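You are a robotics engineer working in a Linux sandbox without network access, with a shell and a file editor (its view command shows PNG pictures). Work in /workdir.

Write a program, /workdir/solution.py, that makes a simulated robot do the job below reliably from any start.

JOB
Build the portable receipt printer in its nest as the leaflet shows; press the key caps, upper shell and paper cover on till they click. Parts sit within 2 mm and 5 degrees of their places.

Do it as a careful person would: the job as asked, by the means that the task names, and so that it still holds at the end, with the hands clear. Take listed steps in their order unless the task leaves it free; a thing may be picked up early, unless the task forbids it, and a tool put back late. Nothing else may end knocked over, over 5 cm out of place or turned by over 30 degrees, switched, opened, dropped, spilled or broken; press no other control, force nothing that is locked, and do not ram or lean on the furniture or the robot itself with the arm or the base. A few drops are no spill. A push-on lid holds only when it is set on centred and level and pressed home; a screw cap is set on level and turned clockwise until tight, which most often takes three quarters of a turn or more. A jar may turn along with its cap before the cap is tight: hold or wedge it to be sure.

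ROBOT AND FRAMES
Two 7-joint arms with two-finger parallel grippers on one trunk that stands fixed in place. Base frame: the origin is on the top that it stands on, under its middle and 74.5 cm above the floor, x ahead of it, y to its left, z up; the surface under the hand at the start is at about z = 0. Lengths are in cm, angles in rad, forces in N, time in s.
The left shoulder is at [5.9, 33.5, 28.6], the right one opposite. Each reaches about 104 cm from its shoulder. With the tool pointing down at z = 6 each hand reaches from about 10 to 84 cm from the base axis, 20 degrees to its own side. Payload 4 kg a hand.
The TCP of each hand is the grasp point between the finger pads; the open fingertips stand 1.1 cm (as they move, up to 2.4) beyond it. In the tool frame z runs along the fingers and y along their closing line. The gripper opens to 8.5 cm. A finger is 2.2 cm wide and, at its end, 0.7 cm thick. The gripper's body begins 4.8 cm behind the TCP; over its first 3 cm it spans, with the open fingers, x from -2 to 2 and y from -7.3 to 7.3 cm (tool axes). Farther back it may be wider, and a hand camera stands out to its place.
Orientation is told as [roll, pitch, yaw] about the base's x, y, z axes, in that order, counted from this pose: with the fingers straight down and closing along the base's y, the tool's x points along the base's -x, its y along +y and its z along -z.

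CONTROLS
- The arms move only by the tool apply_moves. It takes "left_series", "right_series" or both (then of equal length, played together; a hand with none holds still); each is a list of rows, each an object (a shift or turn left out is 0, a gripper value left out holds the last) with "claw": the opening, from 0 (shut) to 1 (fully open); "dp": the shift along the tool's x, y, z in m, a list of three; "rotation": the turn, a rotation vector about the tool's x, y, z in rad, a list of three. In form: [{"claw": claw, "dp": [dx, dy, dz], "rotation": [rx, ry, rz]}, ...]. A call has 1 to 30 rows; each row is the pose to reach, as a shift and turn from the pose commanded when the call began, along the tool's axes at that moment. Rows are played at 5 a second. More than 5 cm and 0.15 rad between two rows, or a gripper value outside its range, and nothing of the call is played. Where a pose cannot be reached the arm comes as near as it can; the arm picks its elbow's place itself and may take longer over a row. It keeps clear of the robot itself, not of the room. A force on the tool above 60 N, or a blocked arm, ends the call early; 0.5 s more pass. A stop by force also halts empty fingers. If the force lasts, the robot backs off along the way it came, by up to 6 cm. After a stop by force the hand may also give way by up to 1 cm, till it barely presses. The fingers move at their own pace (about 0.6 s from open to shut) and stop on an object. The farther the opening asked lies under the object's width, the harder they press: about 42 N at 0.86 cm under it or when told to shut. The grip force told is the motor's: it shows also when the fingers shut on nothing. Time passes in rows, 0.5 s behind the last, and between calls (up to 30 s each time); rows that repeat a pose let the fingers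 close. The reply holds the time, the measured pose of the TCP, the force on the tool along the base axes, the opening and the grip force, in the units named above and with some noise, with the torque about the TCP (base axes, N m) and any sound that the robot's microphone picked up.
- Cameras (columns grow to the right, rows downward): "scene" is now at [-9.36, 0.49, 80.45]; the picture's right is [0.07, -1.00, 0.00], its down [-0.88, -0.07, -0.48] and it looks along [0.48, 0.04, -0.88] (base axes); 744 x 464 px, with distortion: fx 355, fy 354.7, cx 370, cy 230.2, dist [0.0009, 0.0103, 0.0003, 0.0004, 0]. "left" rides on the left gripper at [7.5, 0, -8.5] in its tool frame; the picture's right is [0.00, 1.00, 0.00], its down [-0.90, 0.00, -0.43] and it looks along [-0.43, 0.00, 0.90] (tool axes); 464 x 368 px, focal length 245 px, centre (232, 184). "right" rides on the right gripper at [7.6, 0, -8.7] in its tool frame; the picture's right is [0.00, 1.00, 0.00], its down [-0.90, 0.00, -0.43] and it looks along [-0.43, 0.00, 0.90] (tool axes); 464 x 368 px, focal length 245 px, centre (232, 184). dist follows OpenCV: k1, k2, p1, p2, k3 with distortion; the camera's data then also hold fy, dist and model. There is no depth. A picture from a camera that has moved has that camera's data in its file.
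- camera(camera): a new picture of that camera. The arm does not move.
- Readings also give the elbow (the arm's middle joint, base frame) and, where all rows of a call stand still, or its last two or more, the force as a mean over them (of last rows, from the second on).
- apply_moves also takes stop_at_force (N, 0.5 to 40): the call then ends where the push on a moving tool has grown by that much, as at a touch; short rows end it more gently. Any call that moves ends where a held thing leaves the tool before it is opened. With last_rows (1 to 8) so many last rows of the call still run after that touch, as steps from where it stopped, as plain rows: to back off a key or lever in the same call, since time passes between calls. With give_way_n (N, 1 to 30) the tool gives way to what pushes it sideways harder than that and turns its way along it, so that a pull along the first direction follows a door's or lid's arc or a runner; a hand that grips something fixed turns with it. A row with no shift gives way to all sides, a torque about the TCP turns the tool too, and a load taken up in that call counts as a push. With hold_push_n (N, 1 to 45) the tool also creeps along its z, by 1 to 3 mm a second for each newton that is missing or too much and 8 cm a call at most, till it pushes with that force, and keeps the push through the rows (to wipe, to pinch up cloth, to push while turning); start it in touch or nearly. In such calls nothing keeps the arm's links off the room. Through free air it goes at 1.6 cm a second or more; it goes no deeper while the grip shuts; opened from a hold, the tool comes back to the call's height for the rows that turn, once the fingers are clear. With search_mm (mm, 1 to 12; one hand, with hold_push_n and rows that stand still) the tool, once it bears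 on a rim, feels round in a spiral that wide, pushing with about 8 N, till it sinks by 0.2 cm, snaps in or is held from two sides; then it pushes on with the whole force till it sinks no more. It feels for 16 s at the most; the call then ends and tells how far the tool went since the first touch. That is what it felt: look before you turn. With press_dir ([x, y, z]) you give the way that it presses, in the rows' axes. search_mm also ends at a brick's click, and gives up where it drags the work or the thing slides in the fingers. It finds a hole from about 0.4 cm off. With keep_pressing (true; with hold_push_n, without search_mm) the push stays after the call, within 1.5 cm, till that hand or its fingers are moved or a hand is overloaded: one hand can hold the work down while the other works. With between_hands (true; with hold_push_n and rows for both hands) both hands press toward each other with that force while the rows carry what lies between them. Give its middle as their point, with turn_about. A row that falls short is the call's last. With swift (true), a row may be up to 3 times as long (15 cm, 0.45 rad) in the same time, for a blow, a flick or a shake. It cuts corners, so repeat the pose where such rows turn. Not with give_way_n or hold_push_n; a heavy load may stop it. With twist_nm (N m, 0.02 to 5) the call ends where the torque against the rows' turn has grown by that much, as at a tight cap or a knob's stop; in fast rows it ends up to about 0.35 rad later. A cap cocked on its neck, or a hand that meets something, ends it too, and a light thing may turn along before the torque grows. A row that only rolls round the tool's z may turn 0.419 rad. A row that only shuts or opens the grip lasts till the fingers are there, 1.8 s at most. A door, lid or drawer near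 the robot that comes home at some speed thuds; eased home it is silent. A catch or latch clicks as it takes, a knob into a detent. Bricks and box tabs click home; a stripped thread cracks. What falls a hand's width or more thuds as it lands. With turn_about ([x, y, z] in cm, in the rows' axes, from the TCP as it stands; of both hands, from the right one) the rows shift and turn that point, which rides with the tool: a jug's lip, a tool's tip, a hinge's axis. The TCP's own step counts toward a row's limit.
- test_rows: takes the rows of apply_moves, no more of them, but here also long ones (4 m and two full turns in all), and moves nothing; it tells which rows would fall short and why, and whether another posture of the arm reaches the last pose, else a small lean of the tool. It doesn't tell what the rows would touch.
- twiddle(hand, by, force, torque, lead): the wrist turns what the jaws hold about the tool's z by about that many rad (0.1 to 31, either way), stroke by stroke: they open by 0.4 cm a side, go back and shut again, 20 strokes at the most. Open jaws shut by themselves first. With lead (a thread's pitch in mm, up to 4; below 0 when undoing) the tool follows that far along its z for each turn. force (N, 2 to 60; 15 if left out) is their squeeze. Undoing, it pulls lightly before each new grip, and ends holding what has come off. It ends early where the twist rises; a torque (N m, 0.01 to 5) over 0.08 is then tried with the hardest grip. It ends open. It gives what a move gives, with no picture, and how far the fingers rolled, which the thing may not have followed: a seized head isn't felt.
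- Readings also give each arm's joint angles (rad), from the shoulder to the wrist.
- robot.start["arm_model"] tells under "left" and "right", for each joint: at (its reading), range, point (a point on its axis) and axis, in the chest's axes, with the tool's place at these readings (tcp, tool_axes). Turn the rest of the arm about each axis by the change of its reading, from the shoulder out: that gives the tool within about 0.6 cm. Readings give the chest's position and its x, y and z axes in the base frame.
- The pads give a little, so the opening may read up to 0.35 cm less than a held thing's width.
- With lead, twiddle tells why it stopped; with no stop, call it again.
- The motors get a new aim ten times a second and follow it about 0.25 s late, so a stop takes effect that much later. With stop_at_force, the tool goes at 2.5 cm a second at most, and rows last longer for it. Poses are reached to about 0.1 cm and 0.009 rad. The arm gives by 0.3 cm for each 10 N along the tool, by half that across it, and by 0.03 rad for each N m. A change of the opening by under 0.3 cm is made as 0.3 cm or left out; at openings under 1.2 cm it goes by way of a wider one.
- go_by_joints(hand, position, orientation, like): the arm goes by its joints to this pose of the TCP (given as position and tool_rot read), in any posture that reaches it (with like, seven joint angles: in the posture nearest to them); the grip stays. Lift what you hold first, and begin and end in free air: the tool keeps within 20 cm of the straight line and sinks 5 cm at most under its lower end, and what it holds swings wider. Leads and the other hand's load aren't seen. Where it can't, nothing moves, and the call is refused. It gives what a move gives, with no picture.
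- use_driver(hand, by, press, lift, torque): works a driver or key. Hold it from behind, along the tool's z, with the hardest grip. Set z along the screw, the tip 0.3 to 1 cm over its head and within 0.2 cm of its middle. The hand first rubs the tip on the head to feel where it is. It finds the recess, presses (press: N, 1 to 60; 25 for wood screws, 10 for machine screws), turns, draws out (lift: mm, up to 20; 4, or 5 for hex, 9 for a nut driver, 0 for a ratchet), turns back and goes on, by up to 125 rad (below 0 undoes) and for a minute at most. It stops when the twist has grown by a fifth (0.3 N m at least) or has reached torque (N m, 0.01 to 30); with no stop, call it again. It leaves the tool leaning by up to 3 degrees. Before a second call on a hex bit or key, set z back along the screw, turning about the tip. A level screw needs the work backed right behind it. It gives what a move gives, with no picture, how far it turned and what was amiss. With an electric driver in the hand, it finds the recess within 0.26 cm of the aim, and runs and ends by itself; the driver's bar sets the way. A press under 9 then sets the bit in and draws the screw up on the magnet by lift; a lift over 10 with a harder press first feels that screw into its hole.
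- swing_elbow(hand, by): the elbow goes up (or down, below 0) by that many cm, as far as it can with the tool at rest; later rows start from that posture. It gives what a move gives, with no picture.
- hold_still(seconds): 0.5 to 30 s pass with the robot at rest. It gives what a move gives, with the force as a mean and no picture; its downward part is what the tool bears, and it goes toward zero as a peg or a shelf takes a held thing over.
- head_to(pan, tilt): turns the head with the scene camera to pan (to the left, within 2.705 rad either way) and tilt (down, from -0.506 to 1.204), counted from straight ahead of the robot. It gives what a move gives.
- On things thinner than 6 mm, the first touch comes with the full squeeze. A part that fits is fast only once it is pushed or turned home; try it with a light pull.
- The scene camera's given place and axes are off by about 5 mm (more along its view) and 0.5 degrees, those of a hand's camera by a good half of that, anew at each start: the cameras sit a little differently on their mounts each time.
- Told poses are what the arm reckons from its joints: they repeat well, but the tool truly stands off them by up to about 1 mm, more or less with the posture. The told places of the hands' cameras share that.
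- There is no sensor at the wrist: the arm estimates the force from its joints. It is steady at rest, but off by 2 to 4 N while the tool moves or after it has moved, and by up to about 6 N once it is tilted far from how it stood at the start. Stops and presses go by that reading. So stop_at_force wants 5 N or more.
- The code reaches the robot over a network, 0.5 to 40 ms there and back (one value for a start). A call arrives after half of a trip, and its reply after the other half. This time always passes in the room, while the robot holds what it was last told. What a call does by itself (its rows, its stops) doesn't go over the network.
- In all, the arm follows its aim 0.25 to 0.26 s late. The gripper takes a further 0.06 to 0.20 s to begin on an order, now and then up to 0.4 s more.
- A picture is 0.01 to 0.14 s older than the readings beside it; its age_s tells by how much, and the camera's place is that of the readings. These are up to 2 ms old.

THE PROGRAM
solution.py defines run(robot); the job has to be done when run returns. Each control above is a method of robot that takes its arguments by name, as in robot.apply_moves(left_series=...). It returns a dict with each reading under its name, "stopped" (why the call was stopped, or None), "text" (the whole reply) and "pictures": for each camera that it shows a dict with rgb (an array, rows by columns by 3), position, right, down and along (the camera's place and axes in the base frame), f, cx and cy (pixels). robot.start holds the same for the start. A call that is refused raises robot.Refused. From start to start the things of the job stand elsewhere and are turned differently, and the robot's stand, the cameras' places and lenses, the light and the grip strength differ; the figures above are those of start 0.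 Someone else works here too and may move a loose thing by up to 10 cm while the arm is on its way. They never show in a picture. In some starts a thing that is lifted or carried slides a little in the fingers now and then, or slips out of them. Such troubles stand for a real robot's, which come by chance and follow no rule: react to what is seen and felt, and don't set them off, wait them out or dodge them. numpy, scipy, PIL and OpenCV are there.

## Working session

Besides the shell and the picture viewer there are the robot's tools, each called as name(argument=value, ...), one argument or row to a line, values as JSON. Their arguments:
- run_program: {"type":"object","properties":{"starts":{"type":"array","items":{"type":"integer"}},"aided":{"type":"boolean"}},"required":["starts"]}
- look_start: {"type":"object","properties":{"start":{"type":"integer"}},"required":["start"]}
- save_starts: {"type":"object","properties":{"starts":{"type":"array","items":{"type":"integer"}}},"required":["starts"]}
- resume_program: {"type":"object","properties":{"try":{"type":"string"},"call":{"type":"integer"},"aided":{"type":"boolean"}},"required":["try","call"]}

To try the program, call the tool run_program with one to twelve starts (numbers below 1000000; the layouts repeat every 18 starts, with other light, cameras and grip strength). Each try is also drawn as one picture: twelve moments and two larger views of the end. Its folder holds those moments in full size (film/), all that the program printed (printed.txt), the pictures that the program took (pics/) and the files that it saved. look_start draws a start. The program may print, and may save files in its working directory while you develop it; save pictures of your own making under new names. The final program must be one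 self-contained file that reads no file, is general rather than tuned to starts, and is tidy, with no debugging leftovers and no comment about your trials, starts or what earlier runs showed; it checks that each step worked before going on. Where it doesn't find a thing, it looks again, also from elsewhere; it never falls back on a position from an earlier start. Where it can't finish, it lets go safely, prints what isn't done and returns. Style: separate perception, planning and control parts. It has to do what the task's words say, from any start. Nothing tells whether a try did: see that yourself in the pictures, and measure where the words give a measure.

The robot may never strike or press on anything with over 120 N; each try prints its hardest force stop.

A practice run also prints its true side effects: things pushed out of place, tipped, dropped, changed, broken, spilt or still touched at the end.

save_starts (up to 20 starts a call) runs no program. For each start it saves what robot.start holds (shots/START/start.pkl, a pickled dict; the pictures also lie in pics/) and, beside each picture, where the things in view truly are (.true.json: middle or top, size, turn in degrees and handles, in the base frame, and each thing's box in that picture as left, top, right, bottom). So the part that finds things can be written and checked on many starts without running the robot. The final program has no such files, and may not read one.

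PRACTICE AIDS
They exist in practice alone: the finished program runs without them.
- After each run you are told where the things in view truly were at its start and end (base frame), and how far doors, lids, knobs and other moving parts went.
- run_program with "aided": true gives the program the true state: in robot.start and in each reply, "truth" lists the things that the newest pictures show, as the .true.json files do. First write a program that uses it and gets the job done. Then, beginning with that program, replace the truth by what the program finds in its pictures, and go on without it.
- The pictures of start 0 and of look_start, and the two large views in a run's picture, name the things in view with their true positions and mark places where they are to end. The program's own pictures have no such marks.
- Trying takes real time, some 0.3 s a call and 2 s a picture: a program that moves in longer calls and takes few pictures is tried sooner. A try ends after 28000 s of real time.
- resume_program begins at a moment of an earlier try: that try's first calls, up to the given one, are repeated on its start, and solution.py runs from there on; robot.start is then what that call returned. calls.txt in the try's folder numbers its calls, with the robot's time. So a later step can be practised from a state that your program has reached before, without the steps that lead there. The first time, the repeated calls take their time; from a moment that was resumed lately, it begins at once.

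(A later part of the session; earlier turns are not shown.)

```bash
cd /workdir && cat src/c_see.py
```

```text
# ======================================================================== perception

class View:
    """A picture with its camera. `hidden` marks the pixels that the robot itself covers."""

    def __init__(self, picture, camera=None):
        self.rgb = picture["rgb"].astype(np.float32)
        self.camera = told_camera(picture) if camera is None else camera
        self.focal = np.array([picture["f"], picture.get("fy", picture["f"])], float)
        self.centre = np.array([picture["cx"], picture["cy"]], float)
        if "dist" in picture:
            matrix = np.array([[self.focal[0], 0, self.centre[0]], [0, self.focal[1], self.centre[1]], [0, 0, 1]])
            self.rgb = cv2.undistort(self.rgb, matrix, np.array(picture["dist"], float))
        self.hidden = (self.rgb.max(2) == 0).astype(np.uint8)
        self.balanced = self.rgb / 128

    @property
    def eye(self):
        return self.camera[:3, 3]

    def depth(self, points):
        return (points - self.eye) @ self.camera[:3, 2]

    def project(self, points):
        local = (points - self.eye) @ self.camera[:3, :3]
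        return local[..., :2] / np.maximum(local[..., 2:], 0.1) * self.focal + self.centre

    def rays(self, pixels):
        flat = (pixels - self.centre) / self.focal
        return np.concatenate([flat, np.ones_like(flat[..., :1])], -1) @ self.camera[:3, :3].T

    def on_level(self, pixels, z):
        rays = self.rays(np.asarray(pixels, float))
        return self.eye + rays * (z - self.eye[2]) / np.minimum(rays[..., 2:], -0.05)

    def shows(self, pixels):
        return sample(1 - self.hidden, pixels, cv2.INTER_NEAREST, cv2.BORDER_CONSTANT) > 0

    def hide_hull(self, points):
        points = points[self.depth(points) > 1.0]
        if len(points) > 2:
            cv2.fillConvexPoly(self.hidden, cv2.convexHull(np.round(self.project(points)).astype(np.int32)), 1)

    def hide_hand(self, tool, opening, count=None):
        for centre, half in list(zip(*hand_boxes(opening)))[:count]:
            self.hide_hull(placed(tool, centre + CORNERS * (half + 0.04)))

    def hide_spheres(self, spheres):
        for sphere, depth, pixel in zip(spheres, self.depth(spheres[:, :3]), self.project(spheres[:, :3])):
            if depth > sphere[3]:
                stretch = np.linalg.norm(sphere[:3] - self.eye) / depth
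                cv2.circle(self.hidden, tuple(int(v) for v in pixel), int(sphere[3] * stretch * self.focal[0] / depth), 1, -1)

    def balance(self, middle, reach):
        """Expresses the colours as multiples of the bench top's, which prevails within `reach` of `middle`."""
        pixels = pixel_grid(0, self.rgb.shape[1], 0, self.rgb.shape[0], 4)
        near = np.linalg.norm(self.on_level(pixels, 0)[:, :2] - middle[:2], axis=1) < reach
        pixels = pixels[self.shows(pixels) & (near | (near.sum() < 200))]
        logs = np.log(sample(cv2.blur(self.rgb, (3, 3)), pixels) + 4)
        plain = (np.ptp(logs, axis=1) < 0.4) & (logs.mean(1) > np.percentile(logs.mean(1), 90) - 0.7)
        level = np.median(logs[plain] if plain.any() else logs, axis=0)
        for _ in range(4):
            weight = likeness(tone(np.exp(logs - level)), tone(np.ones(3)), 0.5)
            level = weight @ logs / weight.sum()
        self.balanced = self.rgb / np.exp(level).astype(np.float32)


def told_camera(picture):
    camera = np.eye(4)
    camera[:3, :3] = Rotation.from_matrix(np.array([picture[k] for k in ("right", "down", "along")]).T).as_matrix()
    camera[:3, 3] = picture["position"]
    return camera


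def pixel_grid(u0, u1, v0, v1, step):
    return np.stack(np.meshgrid(np.arange(u0, u1, step), np.arange(v0, v1, step)), -1).reshape(-1, 2).astype(float)


def sample(image, pixels, how=cv2.INTER_LINEAR, border=cv2.BORDER_REPLICATE):
    flat = np.clip(pixels, -1e4, 1e4).astype(np.float32).reshape(-1, 2)
    rows = np.concatenate([flat, np.zeros((1024 - len(flat) % 1024, 2), np.float32)]).reshape(-1, 1024, 2)
    values = cv2.remap(image, rows, None, how, borderMode=border)
    return values.reshape(-1, *image.shape[2:])[:len(flat)].reshape(pixels.shape[:-1] + image.shape[2:])


def tone(colours):
    """Brightness and two hue measures, scaled so that 1 is a clear difference."""
    r, g, b = np.moveaxis(np.log(np.maximum(colours, 0) + 0.12), -1, 0)
    return np.stack([(r + g + b) / 3 / 0.22, (r - g) / 0.17, ((r + g) / 2 - b) / 0.17], -1).astype(np.float32)


def likeness(a, b, width=1.0):
    return 1 / (1 + ((a - b) ** 2).sum(-1) / (2 * width ** 2)) ** 2


def first_hit(centres, halves, rounds, origin, rays):
    """For each ray: the distance to the first solid that it meets, that solid, and the normal there."""
    start = (origin - centres) / halves
    step = np.where(np.abs(rays) < 1e-9, 1e-9, rays)[:, None] / halves
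    near, far = (-np.sign(step) - start) / step, (np.sign(step) - start) / step
    a, b, c = (step ** 2 * rounds).sum(-1) + 1e-12, (start * step * rounds).sum(-1), (start ** 2 * rounds).sum(-1) - 1
    root = np.sqrt(np.maximum(b * b - a * c, 0))
    near = np.where(rounds, ((-b - root) / a)[..., None], near)
    far = np.where(rounds, ((-b + root) / a)[..., None], far)
    distance = np.where((near.max(-1) < far.min(-1)) & (near.max(-1) > 0), near.max(-1), np.inf)
    solid = len(centres) - 1 - np.argmin(distance[:, ::-1], 1)
    ray = np.arange(len(rays))
    distance, near = distance[ray, solid], near[ray, solid]
    spot = start[solid] + step[ray, solid] * np.minimum(distance, 1e4)[:, None]
    return distance, solid, unit(spot * (near == near.max(-1, keepdims=True)))


def render(bodies, eye, rays):
    """The colour and the distance that each ray should show, given (shape, pose) pairs on the bench."""
    colour, distance = np.ones((len(rays), 3)), np.full(len(rays), np.inf)
    for shape, pose in sorted(bodies, key=lambda body: body[0].clear):
        offset = placed(pose, shape.middle) - eye
        which = np.flatnonzero(np.linalg.norm(np.cross(unit(rays), offset), axis=1) < np.linalg.norm(shape.half) + 0.1)
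        if not len(which):
            continue
        hit, solid, normal = first_hit(shape.centres, shape.halves, shape.round, placed(inverse(pose), eye),
                                       rays[which] @ pose[:3, :3])
        front = hit < distance[which]
        which, paint = which[front], shape.colours[solid[front]]
        if shape.clear:
            colour[which] = paint * (0.35 + 0.65 * colour[which])
        else:
            upward = normal[front, 2] if shape.lean else normal[front] @ pose[2, :3]
            colour[which] = paint * (0.58 + 0.42 * np.maximum(upward, 0))[:, None]
        distance[which] = hit[front]
    return colour, distance


# ---- rough search: compare the colours that a thing should show with the picture

def picture_of(view, shape, pose, others, count):
    """Points on and just around the thing as this camera sees it, their colours, and which of them are on it."""
    border = np.clip(0.22 * shape.radius, 0.55, 2.0)
    half = shape.half + [border, border, 0.3 * border]
    corners = view.project(placed(pose, shape.middle + CORNERS * half)).clip(-500, 1200)
    (u0, v0), (u1, v1) = corners.min(0), corners.max(0) + 1
    step = np.sqrt((u1 - u0) * (v1 - v0) / count)
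    rays = view.rays(pixel_grid(u0, u1, v0, v1, step))
    around, _, _ = first_hit(shape.middle[None], half[None], np.zeros((1, 3), bool), placed(inverse(pose), view.eye),
                             rays @ pose[:3, :3])
    rays, around = rays[np.isfinite(around)], around[np.isfinite(around)]
    colour, distance = render([(shape, pose)], view.eye, rays)
    on = np.isfinite(distance)
    if others:
        colour, _ = render([(shape, pose), *others], view.eye, rays)
    return view.eye + rays * np.where(on, distance, around)[:, None], colour, on


def match(view, shape, guess, reach, swing, others=(), levels=2):
    """The pose near the guess (within `reach` and `swing`) that looks most like the picture, and its score."""
    pixel = view.depth(placed(guess, shape.middle)) / view.focal[0]
    tones = tone(cv2.GaussianBlur(view.balanced, (0, 0), max(0.3, shape.radius / 25 / max(pixel, 0.03))))
    bench = tone(np.ones(3))
    step, turn = max(reach / 7, shape.radius / 10), PI / 15
    swing = min(swing, PI / shape.fold) if shape.fold else 0.0
    best = (-1.0, guess)
    for _ in range(levels):
        offsets = np.arange(-np.ceil(reach / step), np.ceil(reach / step) + 1) * step
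        shifts = np.array([(x, y, 0) for x in offsets for y in offsets])
        base, best = best[1], (-1.0, best[1])
        for yaw in np.arange(-round(swing / turn), round(swing / turn) + 1) * turn:
            pose = shape.lying(*base[:2, 3], heading(base) + yaw, base[2, 3])
            points, colour, on = picture_of(view, shape, pose, others, 600)
            if on.sum() < 5 or on.all():
                continue
            pixels = view.project(points + shifts[:, None])
            seen, shown = sample(tones, pixels), view.shows(pixels)
            alike = likeness(seen, tone(colour))
            gain = (alike - likeness(seen, bench))[:, on] * shown[:, on]
            inside = gain.sum(1) / np.maximum(shown[:, on].sum(1), 0.75 * on.sum())
            outside = np.where(shown[:, ~on], alike[:, ~on], 0.5).mean(1)
            score = inside * (0.2 + outside)
            if score.max() > best[0]:
                best = (float(score.max()), shifted(pose, shifts[score.argmax()]))
        reach, swing, step, turn = step, min(swing, turn), step / 3, turn / 3
    return best[1], best[0]


def likely_places(view, shape, allowed, count):
    """Points of the bench around which the picture has the thing's colours."""
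    scale = max(0.25, shape.radius / 12)
    grid = pixel_grid(-50, 100, -90, 90, scale)
    points = np.c_[grid, np.full(len(grid), placed(shape.lying(0, 0, 0), shape.middle)[2])]
    pixels = view.project(points)
    seen = sample(tone(view.balanced), pixels)
    alike = np.max([likeness(seen, t) for c in np.unique(shape.colours, axis=0) for t in (tone(c), tone(0.7 * c))], axis=0)
    gain = np.maximum(alike - likeness(seen, tone(np.ones(3))), 0) * (view.shows(pixels) & allowed(points))
    gain = gain.reshape(-1, len(np.arange(-50, 100, scale))).astype(np.float32)
    blur = 0.42 * shape.radius / scale
    blobs = cv2.GaussianBlur(gain, (0, 0), blur) - cv2.GaussianBlur(gain, (0, 0), 2.2 * blur)
    peaks = np.flatnonzero((blobs == cv2.dilate(blobs, np.ones((7, 7), np.uint8))) & (blobs > 0.03))
    return points[peaks[np.argsort(-blobs.ravel()[peaks])][:count]]


def search(view, shape, allowed, count=4):
    """Looks for a thing all over the picture; gives (score, pose) pairs, the best first."""
    finds = []
    for point in likely_places(view, shape, allowed, count):
        guesses = [0.0] if not shape.lean else np.arange(6) * PI / 3
        for yaw in guesses:
            guess = shape.lying(0, 0, yaw)
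            guess = shifted(guess, (point - placed(guess, shape.middle)) * [1, 1, 0])
            pose, score = match(view, shape, guess, 0.5 * shape.radius, PI / len(guesses), levels=1)
            finds.append((score, pose))
    finds = sorted(finds, key=lambda find: -find[0])[:2]
    finds = [match(view, shape, pose, 0.12 * shape.radius, 0.22)[::-1] for _, pose in finds]
    return sorted(finds, key=lambda find: -find[0])


# ---- fine fit: move the model till its edges lie on those in the picture

def edge_pieces(shape, eye):
    """Short runs of five points along the shape's edges, seen from `eye` in its own frame, with each run's inset."""
    runs, insets = [], []
    along = np.linspace(0.1, 0.9, 5)
    length = max(0.9, shape.radius / 8)

    def line(a, b, trim, inset=0.0):
        span = np.linalg.norm(b - a) - 2 * trim
        count = max(1, round(span / length))
        for k in range(count if span > 0.15 else 0):
            runs.append(a + np.outer(trim + span * (k + along) / count, unit(b - a)))
            insets.append(inset * np.ones(3))

    for solid in (s for s in shape.solids if s.traced):
        centre, half, axes = np.array(solid.centre), np.array(solid.half), np.eye(3)
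        if solid.axis < 0:
            for k, side, end in product((0, 1), (-1, 1), (1, -1) if half[2] > 0.1 and centre[2] > half[2] + 0.1 else (1,)):
                out, up = side * axes[1 - k], end * axes[2]
                middle = centre + (out + up) * half
                normal = unit(np.cross(axes[k], middle - eye))
                normal *= np.sign(normal @ (out + up))
                outline = min(normal @ out, normal @ up) > 0
                if outline or solid.fillet < 0.15:
                    inset = solid.fillet * (normal @ (out + up) - 1) * normal if outline else 0.0
                    line(middle - axes[k] * half, middle + axes[k] * half, min(0.55, 0.12 * half[k] + solid.fillet), inset)
        else:
            axis, (a, b) = axes[solid.axis], np.delete(axes, solid.axis, 0)
            radius, count = half @ a, 12 if half @ a > 0.5 else 6
            for end, k in product((1, -1) if half @ axis > 0.1 else (1,), range(count)):
                angle = (k + along) * 2 * PI / count
                runs.append(centre + end * axis * half + radius * (np.outer(np.cos(angle), a) + np.outer(np.sin(angle), b)))
                insets.append(np.zeros(3))
            sight = eye - centre - axis * ((eye - centre) @ axis)
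            sine = min(1.0, radius / np.linalg.norm(sight))
            for side in (-1, 1):
                middle = centre + radius * (sine * unit(sight) + side * np.sqrt(1 - sine ** 2) * np.cross(axis, unit(sight)))
                line(middle - axis * half, middle + axis * half, 0.2)
    return np.array(runs), np.array(insets)


class Edges:
    """How strongly the picture shows each visible edge piece of a thing, at offsets from where it should be."""

    def __init__(self, view, shape, pose, others, span):
        runs, insets = edge_pieces(shape, placed(inverse(pose), view.eye))
        points = placed(pose, runs)
        pixels = view.project(points)
        normals = unit(np.gradient(pixels, axis=1)) @ [[0, 1], [-1, 0]]
        probes = pixels[:, 2, None] + normals[:, 2, None] * np.array([-0.6, 0.6])[:, None]
        colour, distance = render([(shape, pose), *others], view.eye, view.rays(probes.reshape(-1, 2)))
        contrast = colour[1::2] - colour[::2]
        at_edge = np.abs(distance.reshape(-1, 2) - view.depth(points[:, 2])[:, None]).min(1) < 0.02 * view.depth(points[:, 2])
        shown = view.shows(pixels[:, :, None] + normals[:, :, None] * np.array([-2.5, 2.5])[:, None]).all((1, 2))
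        keep = at_edge & shown & (np.linalg.norm(contrast, axis=1) > 0.2)
        points, normals = placed(pose, runs - insets[:, None])[keep], normals[keep]
        self.points, self.count = points[:, 2], int(keep.sum())
        self.offsets = np.arange(-span, span + 0.01, 0.25)
        across_edge = np.arange(-span - 1, span + 1.01, 0.25)
        profiles = sample(view.balanced, view.project(points)[:, :, None] + normals[:, :, None] * across_edge[:, None],
                          cv2.INTER_CUBIC).mean(1)
        self.response = np.einsum("nkc,nc->nk", profiles[:, 8:] - profiles[:, :-8], unit(contrast[keep]))
        # Pixels across the edge for each cm that the piece moves.
        self.slopes = np.stack([((view.project(self.points + 1e-3 * axis) - view.project(self.points)) * normals[:, 2]).sum(1)
                                for axis in np.eye(3)], 1) / 1e-3

    def jacobian(self, frame):
        """Pixels across each edge for a twist of the thing along the axes of `frame`."""
        return np.c_[self.slopes @ frame[:3, :3], np.cross(self.points - frame[:3, 3], self.slopes) @ frame[:3, :3]]

    def support(self, moves):
        """The mean edge strength for each row of offsets."""
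        index = np.clip(np.round((moves - self.offsets[0]) * 4).astype(int), 0, len(self.offsets) - 1)
        strength = self.response / np.maximum(self.response.max(1, keepdims=True), 0.12)
        return np.maximum(strength, -0.2)[np.arange(self.count), index].mean(-1)

    def peaks(self):
        """The offset of the edge nearest to each piece, and whether there is one."""
        r = self.response
        tops = (r[:, 1:-1] >= r[:, :-2]) & (r[:, 1:-1] > r[:, 2:])
        merit = tops * r[:, 1:-1] * np.exp(-0.5 * (self.offsets[1:-1] / (0.6 * self.offsets[-1])) ** 2)
        n, k = np.arange(self.count), merit.argmax(1) + 1
        bend = np.minimum(r[n, k - 1] - 2 * r[n, k] + r[n, k + 1], -1e-6)
        return self.offsets[k] + 0.125 * np.clip((r[n, k - 1] - r[n, k + 1]) / bend, -1, 1), merit.max(1) > 0.04


def robust_step(jacobian, offsets, so_far, sigma):
    """The change that moves the edges by their offsets, ignoring strays, with a prior on the whole change."""
    step = np.zeros(len(sigma))
    for scale in (2.0, 1.2, 0.8, 0.6, 0.5, 0.5):
        weight = 1 / (1 + ((offsets - jacobian @ step) / scale) ** 2) ** 2 / 0.4 ** 2
        step = np.linalg.solve(jacobian.T @ (jacobian * weight[:, None]) + np.diag(sigma ** -2.0),
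                               jacobian.T @ (weight * offsets) - so_far / sigma ** 2)
    return step


Fit = namedtuple("Fit", "pose quality count")
ON_BENCH = np.array([0.3, 0.3, 0.02, 0.002, 0.002, 0.04])


def fit(view, shape, guess, others=(), sigma=ON_BENCH, frame=None):
    """Fits a thing's edges. `sigma` tells how far it may be off along the axes of `frame` (else level axes at it)."""
    frame = pose_at(*placed(guess, shape.middle)) if frame is None else frame
    sigma = sigma * (1 if shape.fold else np.array([1, 1, 1, 1, 1, 1e-3]))
    twist, relative = np.zeros(6), inverse(frame) @ guess
    edges = Edges(view, shape, guess, others, 12)
    if edges.count < 4:
        return Fit(guess, 0.0, edges.count)
    jacobian = edges.jacobian(frame)
    _, sizes, directions = np.linalg.svd(jacobian * sigma / np.sqrt(edges.count), full_matrices=False)
    grids = [np.linspace(-1.6, 1.6, 2 * int(min(10, 3.2 * size)) + 1) * (3.2 * size >= 1) for size in sizes[:3]]
    trials = np.array(list(product(*grids))) @ directions[:3]
    twist = sigma * trials[np.argmax(edges.support(trials * sigma @ jacobian.T) - 0.01 * (trials ** 2).sum(1))]
    for span in (3, 2, 2, 2):
        pose = twisted(frame, twist) @ relative
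        edges = Edges(view, shape, pose, others, span)
        if edges.count < 4:
            return Fit(guess, 0.0, edges.count)
        offsets, found = edges.peaks()
        jacobian = edges.jacobian(twisted(frame, twist))
        step = robust_step(jacobian[found], offsets[found], twist, sigma)
        twist = twist + step
    agree = found & (np.abs(offsets - jacobian @ step) < 0.8)
    return Fit(twisted(frame, twist) @ relative, agree.sum() / (edges.count + 2), edges.count)


def locate(view, shape, guess, reach, swing, others=(), sigma=ON_BENCH):
    """A rough search and then a fit, for each way round and each height that the thing may lie at."""
    pose, score = match(view, shape, guess, reach, swing, others)
    poses = [pose]
    if shape.fold == 1 and swing > PI / 2:
        middle = placed(pose, shape.middle)
        turned = pose_at(*middle, yaw=PI) @ pose_at(*-middle) @ pose
        poses.append(match(view, shape, turned, 0.4, 0.0, others)[0])
    fits = [fit(view, shape, pose, others, sigma) for pose in poses]
    return max(fits, key=lambda f: f.quality), score


def calibrate(views, shape, guess, others):
    """How a hand camera truly sits (a twist from its told pose) and where the thing lies, from several views of it."""
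    sigma = np.array([0.4, 0.4, 0.4, 0.01, 0.01, 0.01, 2.0, 2.0, 1e-3, 1e-4, 1e-4, 0.2])
    told = [view.camera for view in views]
    loose = np.array([0.35, 0.35, 0.35, 0.008, 0.008, 0.03])
    seen = [locate(view, shape, guess, 2.0, 0.2, others, loose)[0].pose for view in views]
    state = np.zeros(12)
    for spell in range(4):
        rows, offsets, count = [], [], 0
        pose = twisted(guess, state[6:])
        for view, camera, own in zip(views, told, seen):
            view.camera = twisted(camera, state[:6])
            edges = Edges(view, shape, pose if spell else own, others, 2.5)
            offset, found = edges.peaks()
            if not spell:
                offset = offset + edges.jacobian(pose) @ twist_between(pose, own)
            rows.append(np.c_[-edges.jacobian(view.camera), edges.jacobian(pose)][found])
            offsets.append(offset[found])
            count += edges.count
        rows, offsets = np.concatenate(rows), np.concatenate(offsets)
        if spell:
            step = robust_step(rows, offsets, state, sigma)
        else:
            step = np.linalg.solve(rows.T @ rows + np.diag(sigma ** -2.0), rows.T @ offsets)
        state = state + step
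    return state[:6], Fit(twisted(guess, state[6:]), np.sum(np.abs(offsets - rows @ step) < 0.8) / (count + 2), count)
```

```bash
cd /workdir && cat src/d_plan.py src/e_control.py
```

```text
# ======================================================================== planning

UPPER_ARM, FOREARM, WRIST_TO_TCP = 42.1, 31.5, 31.0
CRUISE = 6.6            # the fingers and what they hold travel at least this high
TALL = ("leaflet", "yellow bin", "black bin")

# How a part is taken: the tool's pose in the part's frame, the opening to come with, where the tool takes it
# and where it puts it. `goal` is the part's pose there; `final` tells whether that is its seat.
Plan = namedtuple("Plan", "cost side grip hold opening pick goal final")


def box_gap(boxes, pose, shape, place):
    """The least gap between boxes that stand at `pose` and a thing at `place`."""
    centres, halves = boxes
    relative = inverse(pose) @ place
    turn = relative[:3, :3] if shape.fold else np.eye(3)
    offsets = placed(relative, shape.centres)[None] - centres[:, None]
    own = np.abs(offsets) - halves[:, None] - (shape.halves @ np.abs(turn).T)[None]
    other = np.abs(offsets @ turn) - shape.halves[None] - (halves @ np.abs(turn))[:, None]
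    return np.maximum(own.max(-1), other.max(-1)).min()


def sphere_gaps(spheres, shape, place):
    """For each set of spheres (rows of x, y, z, radius), the least gap to a thing."""
    outside = np.abs(placed(inverse(place), spheres[..., :3])[..., None, :] - shape.centres) - shape.halves
    return (np.linalg.norm(np.maximum(outside, 0), axis=-1) - spheres[..., 3:]).min((-1, -2))


def mutual_gaps(spheres, others):
    distances = np.linalg.norm(spheres[..., None, :3] - others[:, :3], axis=-1)
    return (distances - spheres[..., 3:] - others[:, 3]).min((-1, -2))


def beads(a, b, radius, count):
    """Spheres along the line from a to b."""
    centres = np.moveaxis(np.linspace(np.asarray(a, float), np.asarray(b, float), count), 0, -2)
    return np.concatenate([centres, np.full(centres.shape[:-1] + (1,), radius)], -1)


def trunk_spheres(pan):
    spheres = np.concatenate([beads((0, 0, 2), (0, 0, 5), 5.8, 2), beads((-8.5, 0, 9.5), (5, 0, 9.5), 3.3, 5),
                              beads((-1, 0, 10), (-6.5, 0, 36), 2.8, 9), beads((-6.5, 0, 36), (-12, 0, 72), 3.0, 9)])
    return np.c_[placed(pose_at(yaw=pan), spheres[:, :3]), spheres[:, 3]]


def hand_spheres(opening, load=None):
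    """Spheres round the hand, in the tool frame. `load` is the held part's shape and its pose in that frame."""
    w = opening / 2
    spheres = [(-1, 0, -11, 4.6), (0, 0, -17, 4.6), (0, 0, -24, 4.4), (7.4, 0, -10.5, 3.8)]
    for s in (-1, 1):
        spheres += [(0, s * (w + 0.5), 0.8, 1.6), (0, s * (w + 1.3), -2.4, 2.5), (0, s * (3.6 + 0.22 * w), -6.6, 3.1),
                    (6.3, s * 2.2, -15.4, 3.4)]
    if load:
        shape, pose = load
        radius = max(shape.half[2], 0.4 * shape.half[:2].max())
        for corner in CORNERS[::2]:
            spheres.append((*placed(pose, shape.middle + corner * np.maximum(shape.half - 0.7 * radius, 0)), radius))
    return np.array(spheres, float)


class Limb:
    """An arm's geometry with its elbow up.

    A polar pose holds the wrist's bearing and distance from the arm's foot, the TCP's height, the tool's yaw
    from that bearing (its winding, which can't pass through 0 or a full turn), and its pitch and roll.
    """

    def __init__(self, start, side):
        points = np.array(start["arm_model"][side]["point"]) @ np.array(start["chest axes"]) + start["chest position"]
        self.shoulder = np.r_[points[0, :2], points[1, 2]]
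        self.column = np.concatenate([beads(self.shoulder * [1, 1, 0], self.shoulder, 4.8, 9), [[*self.shoulder, 6.0]]])

    def polar(self, tool):
        x, y, _ = tool[:3, 3] - WRIST_TO_TCP * tool[:3, 2] - self.shoulder
        roll, pitch, yaw = Rotation.from_matrix((tool @ FINGERS_DOWN)[:3, :3]).as_euler("xyz")
        return np.array([np.arctan2(y, x), np.hypot(x, y), tool[2, 3], (yaw - np.arctan2(y, x)) % (2 * PI), pitch, roll])

    def tools(self, polar):
        bearing, distance, height, winding, pitch, roll = np.atleast_2d(polar).T
        tools = np.tile(np.eye(4), (len(bearing), 1, 1))
        tools[:, :3, :3] = Rotation.from_euler("xyz", np.c_[roll, pitch, bearing + winding]).as_matrix() @ FINGERS_DOWN[:3, :3]
        wrist = self.shoulder[:2] + distance[:, None] * np.c_[np.cos(bearing), np.sin(bearing)]
        tools[:, :3, 3] = np.c_[wrist + WRIST_TO_TCP * tools[:, :2, 2], height]
        return tools

    def spans(self, tools):
        return tools[..., :3, 3] - WRIST_TO_TCP * tools[..., :3, 2] - self.shoulder

    def slack(self, tools):
        """How far the wrist is from the nearest and the farthest that it can be from the shoulder."""
        length = np.linalg.norm(self.spans(tools), axis=-1)
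        return np.minimum(length - 24.6, 72.3 - length)

    def spheres(self, tools, hand, elbow=None):
        """Spheres round the hand and the moving links, for each of the tool's poses."""
        span = self.spans(tools)
        if elbow is None:
            length = np.linalg.norm(span, axis=-1, keepdims=True)
            along = np.minimum((UPPER_ARM ** 2 - FOREARM ** 2 + length ** 2) / (2 * length), UPPER_ARM)
            upward = unit([0, 0, 1] - unit(span) * unit(span)[..., 2:])
            elbow = self.shoulder + unit(span) * along + upward * np.sqrt(UPPER_ARM ** 2 - along ** 2)
        centres = np.einsum("...ij,kj->...ki", tools[..., :3, :3], hand[:, :3]) + tools[..., None, :3, 3]
        radii = np.broadcast_to(hand[:, 3:], centres.shape[:-1] + (1,))
        return np.concatenate([np.concatenate([centres, radii], -1), beads(self.shoulder + span, elbow, 5.0, 7),
                               beads(elbow, 0.85 * self.shoulder + 0.15 * np.asarray(elbow), 5.6, 7)], -2)

    def rows(self, corners):
        """Tool poses along the polar corners, each within a row's length of the one before."""
        dense = np.concatenate([np.linspace(a, b, 120) for a, b in zip(corners, corners[1:])])
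        tools = self.tools(dense)
        shifts = np.linalg.norm(np.diff(tools[:, :3, 3], axis=0), axis=1)
        turns = Rotation.from_matrix(tools[:-1, :3, :3].transpose(0, 2, 1) @ tools[1:, :3, :3]).magnitude()
        way = np.r_[0, np.cumsum(np.maximum(shifts / 4.6, turns / 0.135) + 1e-9)]
        marks = np.linspace(0, way[-1], int(way[-1]) + 2)[1:]
        return self.tools(np.stack([np.interp(marks, way, column) for column in dense.T], 1))


class Planner:
    """Chooses grips, places and ways that are clear of the things on the bench and of the robot."""

    def __init__(self, start, things):
        self.things = things
        self.limbs = {side: Limb(start, side) for side in SIDES}
        self.pan = start["head pan, tilt"][0]

    # ---- clearance

    def room_gaps(self, spheres):
        gaps = np.full(spheres.shape[:-2], 50.0)
        for name in set(TALL) & set(self.things):
            gaps = np.minimum(gaps, sphere_gaps(spheres, SHAPES[name], self.things[name]))
        return np.minimum(gaps, self.wall_gaps(spheres))

    def wall_gaps(self, spheres):
        if "leaflet" not in self.things:
            return np.full(spheres.shape[:-2], 50.0)
        leaflet = self.things["leaflet"]
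        return sphere_gaps(spheres, WALL, pose_at(*leaflet[:2, 3], yaw=heading(leaflet)))

    def body_gaps(self, side, spheres, other_arm=None):
        body = [trunk_spheres(self.pan), self.limbs[other_side(side)].column] + ([] if other_arm is None else [other_arm])
        return np.minimum(mutual_gaps(spheres, np.concatenate(body)), mutual_gaps(spheres[..., :-14, :], self.limbs[side].column))

    def bench_gap(self, boxes, pose, skip, reach=16.0):
        """The least gap between boxes at `pose` and the things on the bench, but for those to skip."""
        gaps = [box_gap(boxes, pose, SHAPES[name], place) for name, place in self.things.items() if name not in skip
                and np.linalg.norm((placed(place, SHAPES[name].middle) - pose[:3, 3])[:2]) < reach + SHAPES[name].radius]
        return min(gaps, default=10.0)

    def strain(self, side, tool, opening):
        """What it costs an arm to work at this pose and above it; infinite where it can't."""
        limb = self.limbs[side]
        tools = np.array([tool, raised(tool, CRUISE)])
        slack = limb.slack(tools).min()
        bearing, _, _, winding, _, _ = limb.polar(tool)
        if slack < 0 or abs(bearing) > 2.9:
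            return np.inf
        spheres = limb.spheres(tools, hand_spheres(opening))
        body, wall = self.body_gaps(side, spheres).min(), self.wall_gaps(spheres).min()
        if body < 0 or wall < 0.5:
            return np.inf
        return (shortfall(slack, 3, 1.5) + shortfall(body, 4, 3) + shortfall(wall, 10, 2)
                + shortfall(PI - abs(winding - PI), 0.45, 4) + 0.008 * np.linalg.norm(limb.spans(tool)))

    # ---- grips

    def holds(self, name, tilts=(0.0,)):
        """The part's grips, each with its cost and the tool's pose in the part's frame."""
        shape = SHAPES[name]
        for (rank, grip), flip, tilt in product(enumerate(shape.grips), (0, PI)[:1 + (shape.fold == 1)], tilts):
            tip = pose_at(grip.x, grip.y, grip.tip, grip.direction - PI / 2 + flip, tilt)
            if tilt:
                tip[2, 3] = max(grip.tip - 0.4, 0.1) + 1.1 * abs(np.sin(tilt)) if grip.tip > 0 else grip.tip
            yield 0.5 * rank + 5 * abs(tilt), grip, tip @ FINGERS_DOWN @ pose_at(z=-fingertip(grip.width))

    def stands(self, name, pose, side, grip, hold, spares, skip=(), least=0.2):
        """Where the tool can hold a part that lies at `pose`: (cost, the part's pose, opening), the cheapest first."""
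        found = []
        for turn in SHAPES[name].turns:
            tool = pose @ turn @ hold
            if tool[2, 3] - fingertip(grip.width) < 0.04:
                continue
            strain = self.strain(side, tool, grip.width)
            for spare in spares if np.isfinite(strain) else ():
                opening = min(grip.width + spare, FULL_OPENING)
                gap = self.bench_gap(hand_boxes(opening), tool, {name, *skip})
                if gap > least:
                    found.append((strain + shortfall(gap, 0.9, 2.5) + 0.6 * (spares[0] - spare), pose @ turn, opening))
        return sorted(found, key=lambda stand: stand[0])

    def seat_of(self, name):
        seat = SHAPES[name].seat
        return raised(self.things[seat.host] @ seat.pose, seat.slide)

    def direct(self, name, pose, skip=()):
        """Plans that take the part from `pose` straight to its seat."""
        plans = []
        for side, (cost, grip, hold) in product(SIDES, self.holds(name)):
            picks = self.stands(name, pose, side, grip, hold, (1.8, 1.0), skip) if grip.fitting else []
            puts = self.stands(name, self.seat_of(name), side, grip, hold, (0.5,), skip, -0.1) if picks else []
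            for (pick_cost, part, opening), (put_cost, goal, _) in product(picks[:12], puts[:8]):
                swing = abs(self.limbs[side].polar(part @ hold)[3] - self.limbs[side].polar(goal @ hold)[3])
                plans.append(Plan(cost + pick_cost + put_cost + 0.15 * swing, side, grip, hold, opening, part @ hold, goal, True))
        return plans

    def free_spots(self, name, is_bare):
        """Places on the bare bench with room for the part and the fingers, the nearest to the nest first."""
        nest = self.things["nest"][:3, 3]
        points = np.c_[pixel_grid(-42, 43, -42, 43, 3) + nest[:2], np.zeros(29 ** 2)]
        spheres = np.c_[points, np.full(len(points), SHAPES[name].radius)][:, None]
        gaps = np.min([sphere_gaps(spheres, SHAPES[n], pose) for n, pose in self.things.items() if n != name]
                      + [mutual_gaps(spheres, np.concatenate([trunk_spheres(self.pan), *(l.column for l in self.limbs.values())])) - 5,
                         self.room_gaps(spheres + [0, 0, 0, 6])], axis=0)
        nearest = np.min([np.linalg.norm(points - limb.shoulder * [1, 1, 0], axis=1) for limb in self.limbs.values()], axis=0)
        costs = shortfall(gaps, 5, 30) + np.linalg.norm(points - nest, axis=1) + 20 * (nearest < 27)
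        spots = []
        for k in np.argsort(costs):
            if gaps[k] > 1.5 and all(np.linalg.norm(points[k] - spot) > 7 for spot in spots) and is_bare(points[k], SHAPES[name].radius + 1):
                spots.append(points[k])
        return spots[:8]

    def stops(self, name, is_bare):
        """Poses on the bench from which the part can go straight to its seat, each with its cost."""
        shape = SHAPES[name]
        mountable = shape.seat.host in self.things and name == self.due
        for rank, spot in enumerate(self.free_spots(name, is_bare)):
            for yaw in np.arange(0, 2 * PI / shape.fold, PI / 4) if shape.fold else [0.0]:
                pose = shape.lying(*spot[:2], yaw, 0.0)
                onward = min((plan.cost for plan in self.direct(name, pose)), default=np.inf) if mountable else 0.0
                if np.isfinite(onward):
                    yield onward + 0.2 * rank, pose

    def staged(self, name, is_bare):
        """Plans that take the part by any grip, if need be with the tool tilted, and set it down at a handier place."""
        picks = [(cost + stand[0], side, grip, hold, stand[2], stand[1] @ hold)
                 for side, (cost, grip, hold) in product(SIDES, self.holds(name, (0.0, 0.25, -0.25, 0.5, -0.5)))
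                 for stand in self.stands(name, self.things[name], side, grip, hold, (1.8, 1.0))[:4]]
        picks = sorted(picks, key=lambda pick: pick[0])[:8]
        plans = []
        for onward, stop in islice(self.stops(name, is_bare), 24 if picks else 0):
            for cost, side, grip, hold, opening, pick in picks:
                for put_cost, goal, _ in self.stands(name, stop, side, grip, hold, (1.0,))[:2]:
                    swing = abs(self.limbs[side].polar(pick)[3] - self.limbs[side].polar(goal @ hold)[3])
                    plans.append(Plan(4 + cost + put_cost + onward + 0.15 * swing, side, grip, hold, opening, pick, goal, False))
        return plans

    # ---- ways

    def ways(self, side, start, goal, hand, floor, other_arm):
        """Clear ways between two polar poses, as tool poses, with the TCP above `floor` between them; simplest first."""
        limb = self.limbs[side]

        def margins(tools):
            spheres = limb.spheres(tools, hand)
            return np.array([limb.slack(tools), self.body_gaps(side, spheres, other_arm) - 2.5, self.room_gaps(spheres) - 2.0])

        allowed = np.minimum(margins(limb.tools([start, goal])).min(1) - 0.3, 0)
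        choices = product((0, 5, 11, 20, 30), (None, 27, 20, 36, 48, 15), (None, start[3], goal[3], PI, PI / 2, 1.5 * PI))
        for lift, distance, winding in sorted(choices, key=lambda c: c[0] / 8 + (c[1] is not None) + 1.2 * (c[2] is not None)):
            ends = np.array([start, goal])
            ends[:, 2] = np.maximum(ends[:, 2], floor + lift)
            middle = ends.copy()
            if distance is not None:
                middle[:, 1], middle[:, 2] = distance, ends[:, 2].max()
            if winding is not None:
                middle[:, 3] = winding
            tools = limb.rows([start, ends[0], middle[0], middle[1], ends[1], goal])
            if (margins(tools).min(1) >= allowed).all():
                yield tools

    def parking(self, side, now, busy):
        """Polar poses for an idle arm that are clear of the room and of the `busy` spheres, the handiest first."""
        limb = self.limbs[side]
        polar = np.array([(bearing, distance, height, np.clip(now[3], 1.0, 2 * PI - 1.0), 0, 0)
                          for bearing in np.arange(-2.8, 2.81, 0.2) for distance, height in ((28, 18), (18, 26))])
        spheres = limb.spheres(limb.tools(polar), hand_spheres(FULL_OPENING))
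        gaps = np.minimum(self.room_gaps(spheres) - 2, self.body_gaps(side, spheres))
        costs = shortfall(mutual_gaps(spheres, busy), 16, 20) + shortfall(gaps, 8, 8) + 0.7 * np.abs(polar[:, 0] - now[0])
        return [polar[k] for k in np.argsort(costs) if gaps[k] > 2]


def other_side(side):
    return SIDES[1 - SIDES.index(side)]


def shortfall(value, wanted, weight):
    """A cost that grows from 0 to `weight` as the value falls from what is wanted to 0."""
    return weight * np.maximum(1 - value / wanted, 0) ** 2


# ======================================================================== control

class Arm:
    """Moves one arm and takes pictures with its camera. `readings` is shared with the other arm."""

    def __init__(self, robot, side, readings):
        self.robot, self.side, self.readings = robot, side, readings
        self.mount = inverse(self.tool) @ told_camera(robot.start["pictures"][side])
        self.calibrated = False
        self.load = None                # the held part's name and its pose in the tool frame

    def reading(self, name):
        return np.array(self.readings[f"{self.side}_{name}"], float)

    @property
    def tool(self):
        roll, pitch, yaw = self.reading("tool_rot")
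        return pose_at(*self.reading("position"), yaw, pitch, roll) @ FINGERS_DOWN

    @property
    def opening(self):
        return float(self.reading("opening"))

    def series(self, steps):
        """The rows for (pose, opening) steps, with turns that go on growing past half a turn."""
        rows, turn = [], np.zeros(3)
        for pose, opening in steps:
            twist = twist_between(self.tool, pose)
            turn = min((twist[3:] + 2 * PI * k * unit(twist[3:]) for k in (0, -1)), key=lambda t: np.linalg.norm(t - turn))
            if np.linalg.norm(turn) > 5.2:
                break
            rows.append({"dp": (twist[:3] / 100).tolist(), "rotation": turn.tolist()})
            if opening is not None:
                rows[-1]["claw"] = float(np.clip(opening / FULL_OPENING, 0, 1))
        return {f"{self.side}_series": rows}

    def play(self, steps, **options):
        """Goes through (pose, opening) steps. Tells whether it got to the last one without a stop."""
        for first in range(0, len(steps), 30):
            batch = steps[first:first + 30]
            reply = self.robot.apply_moves(**self.series(batch), **options)
            self.readings.update(reply)
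            if reply["stopped"] or "out of reach" in reply["text"]:
                return False
        return True

    def can_play(self, steps):
        try:
            reply = self.robot.test_rows(**self.series(steps[::-1][::len(steps) // 30 + 1][::-1]))
        except self.robot.Refused:
            return True
        return "every row is in reach" in reply["text"]

    def go(self, *legs, **options):
        """Goes straight along each leg: (pose, longest step) or (pose, longest step, opening)."""
        steps, pose = [], self.tool
        for goal, step, *opening in legs:
            twist = twist_between(pose, goal)
            count = int(max(np.linalg.norm(twist[:3]) / step, np.linalg.norm(twist[3:]) / 0.135)) + 1
            steps += [(twisted(pose, twist * (k + 1) / count), opening[0] if opening else None) for k in range(count)]
            pose = goal
        return self.play(steps, **options)

    def set_opening(self, opening):
        return self.play([(self.tool, opening)] * 2)

    def clicked(self):
        return "click" in self.readings["text"].lower()

    def look(self):
        view = View(self.robot.camera(camera=self.side)["pictures"][self.side], self.tool @ self.mount)
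        view.hide_hand(self.tool, self.opening, 8)
        view.balance(self.tool[:3, 3], 20)
        return view
```

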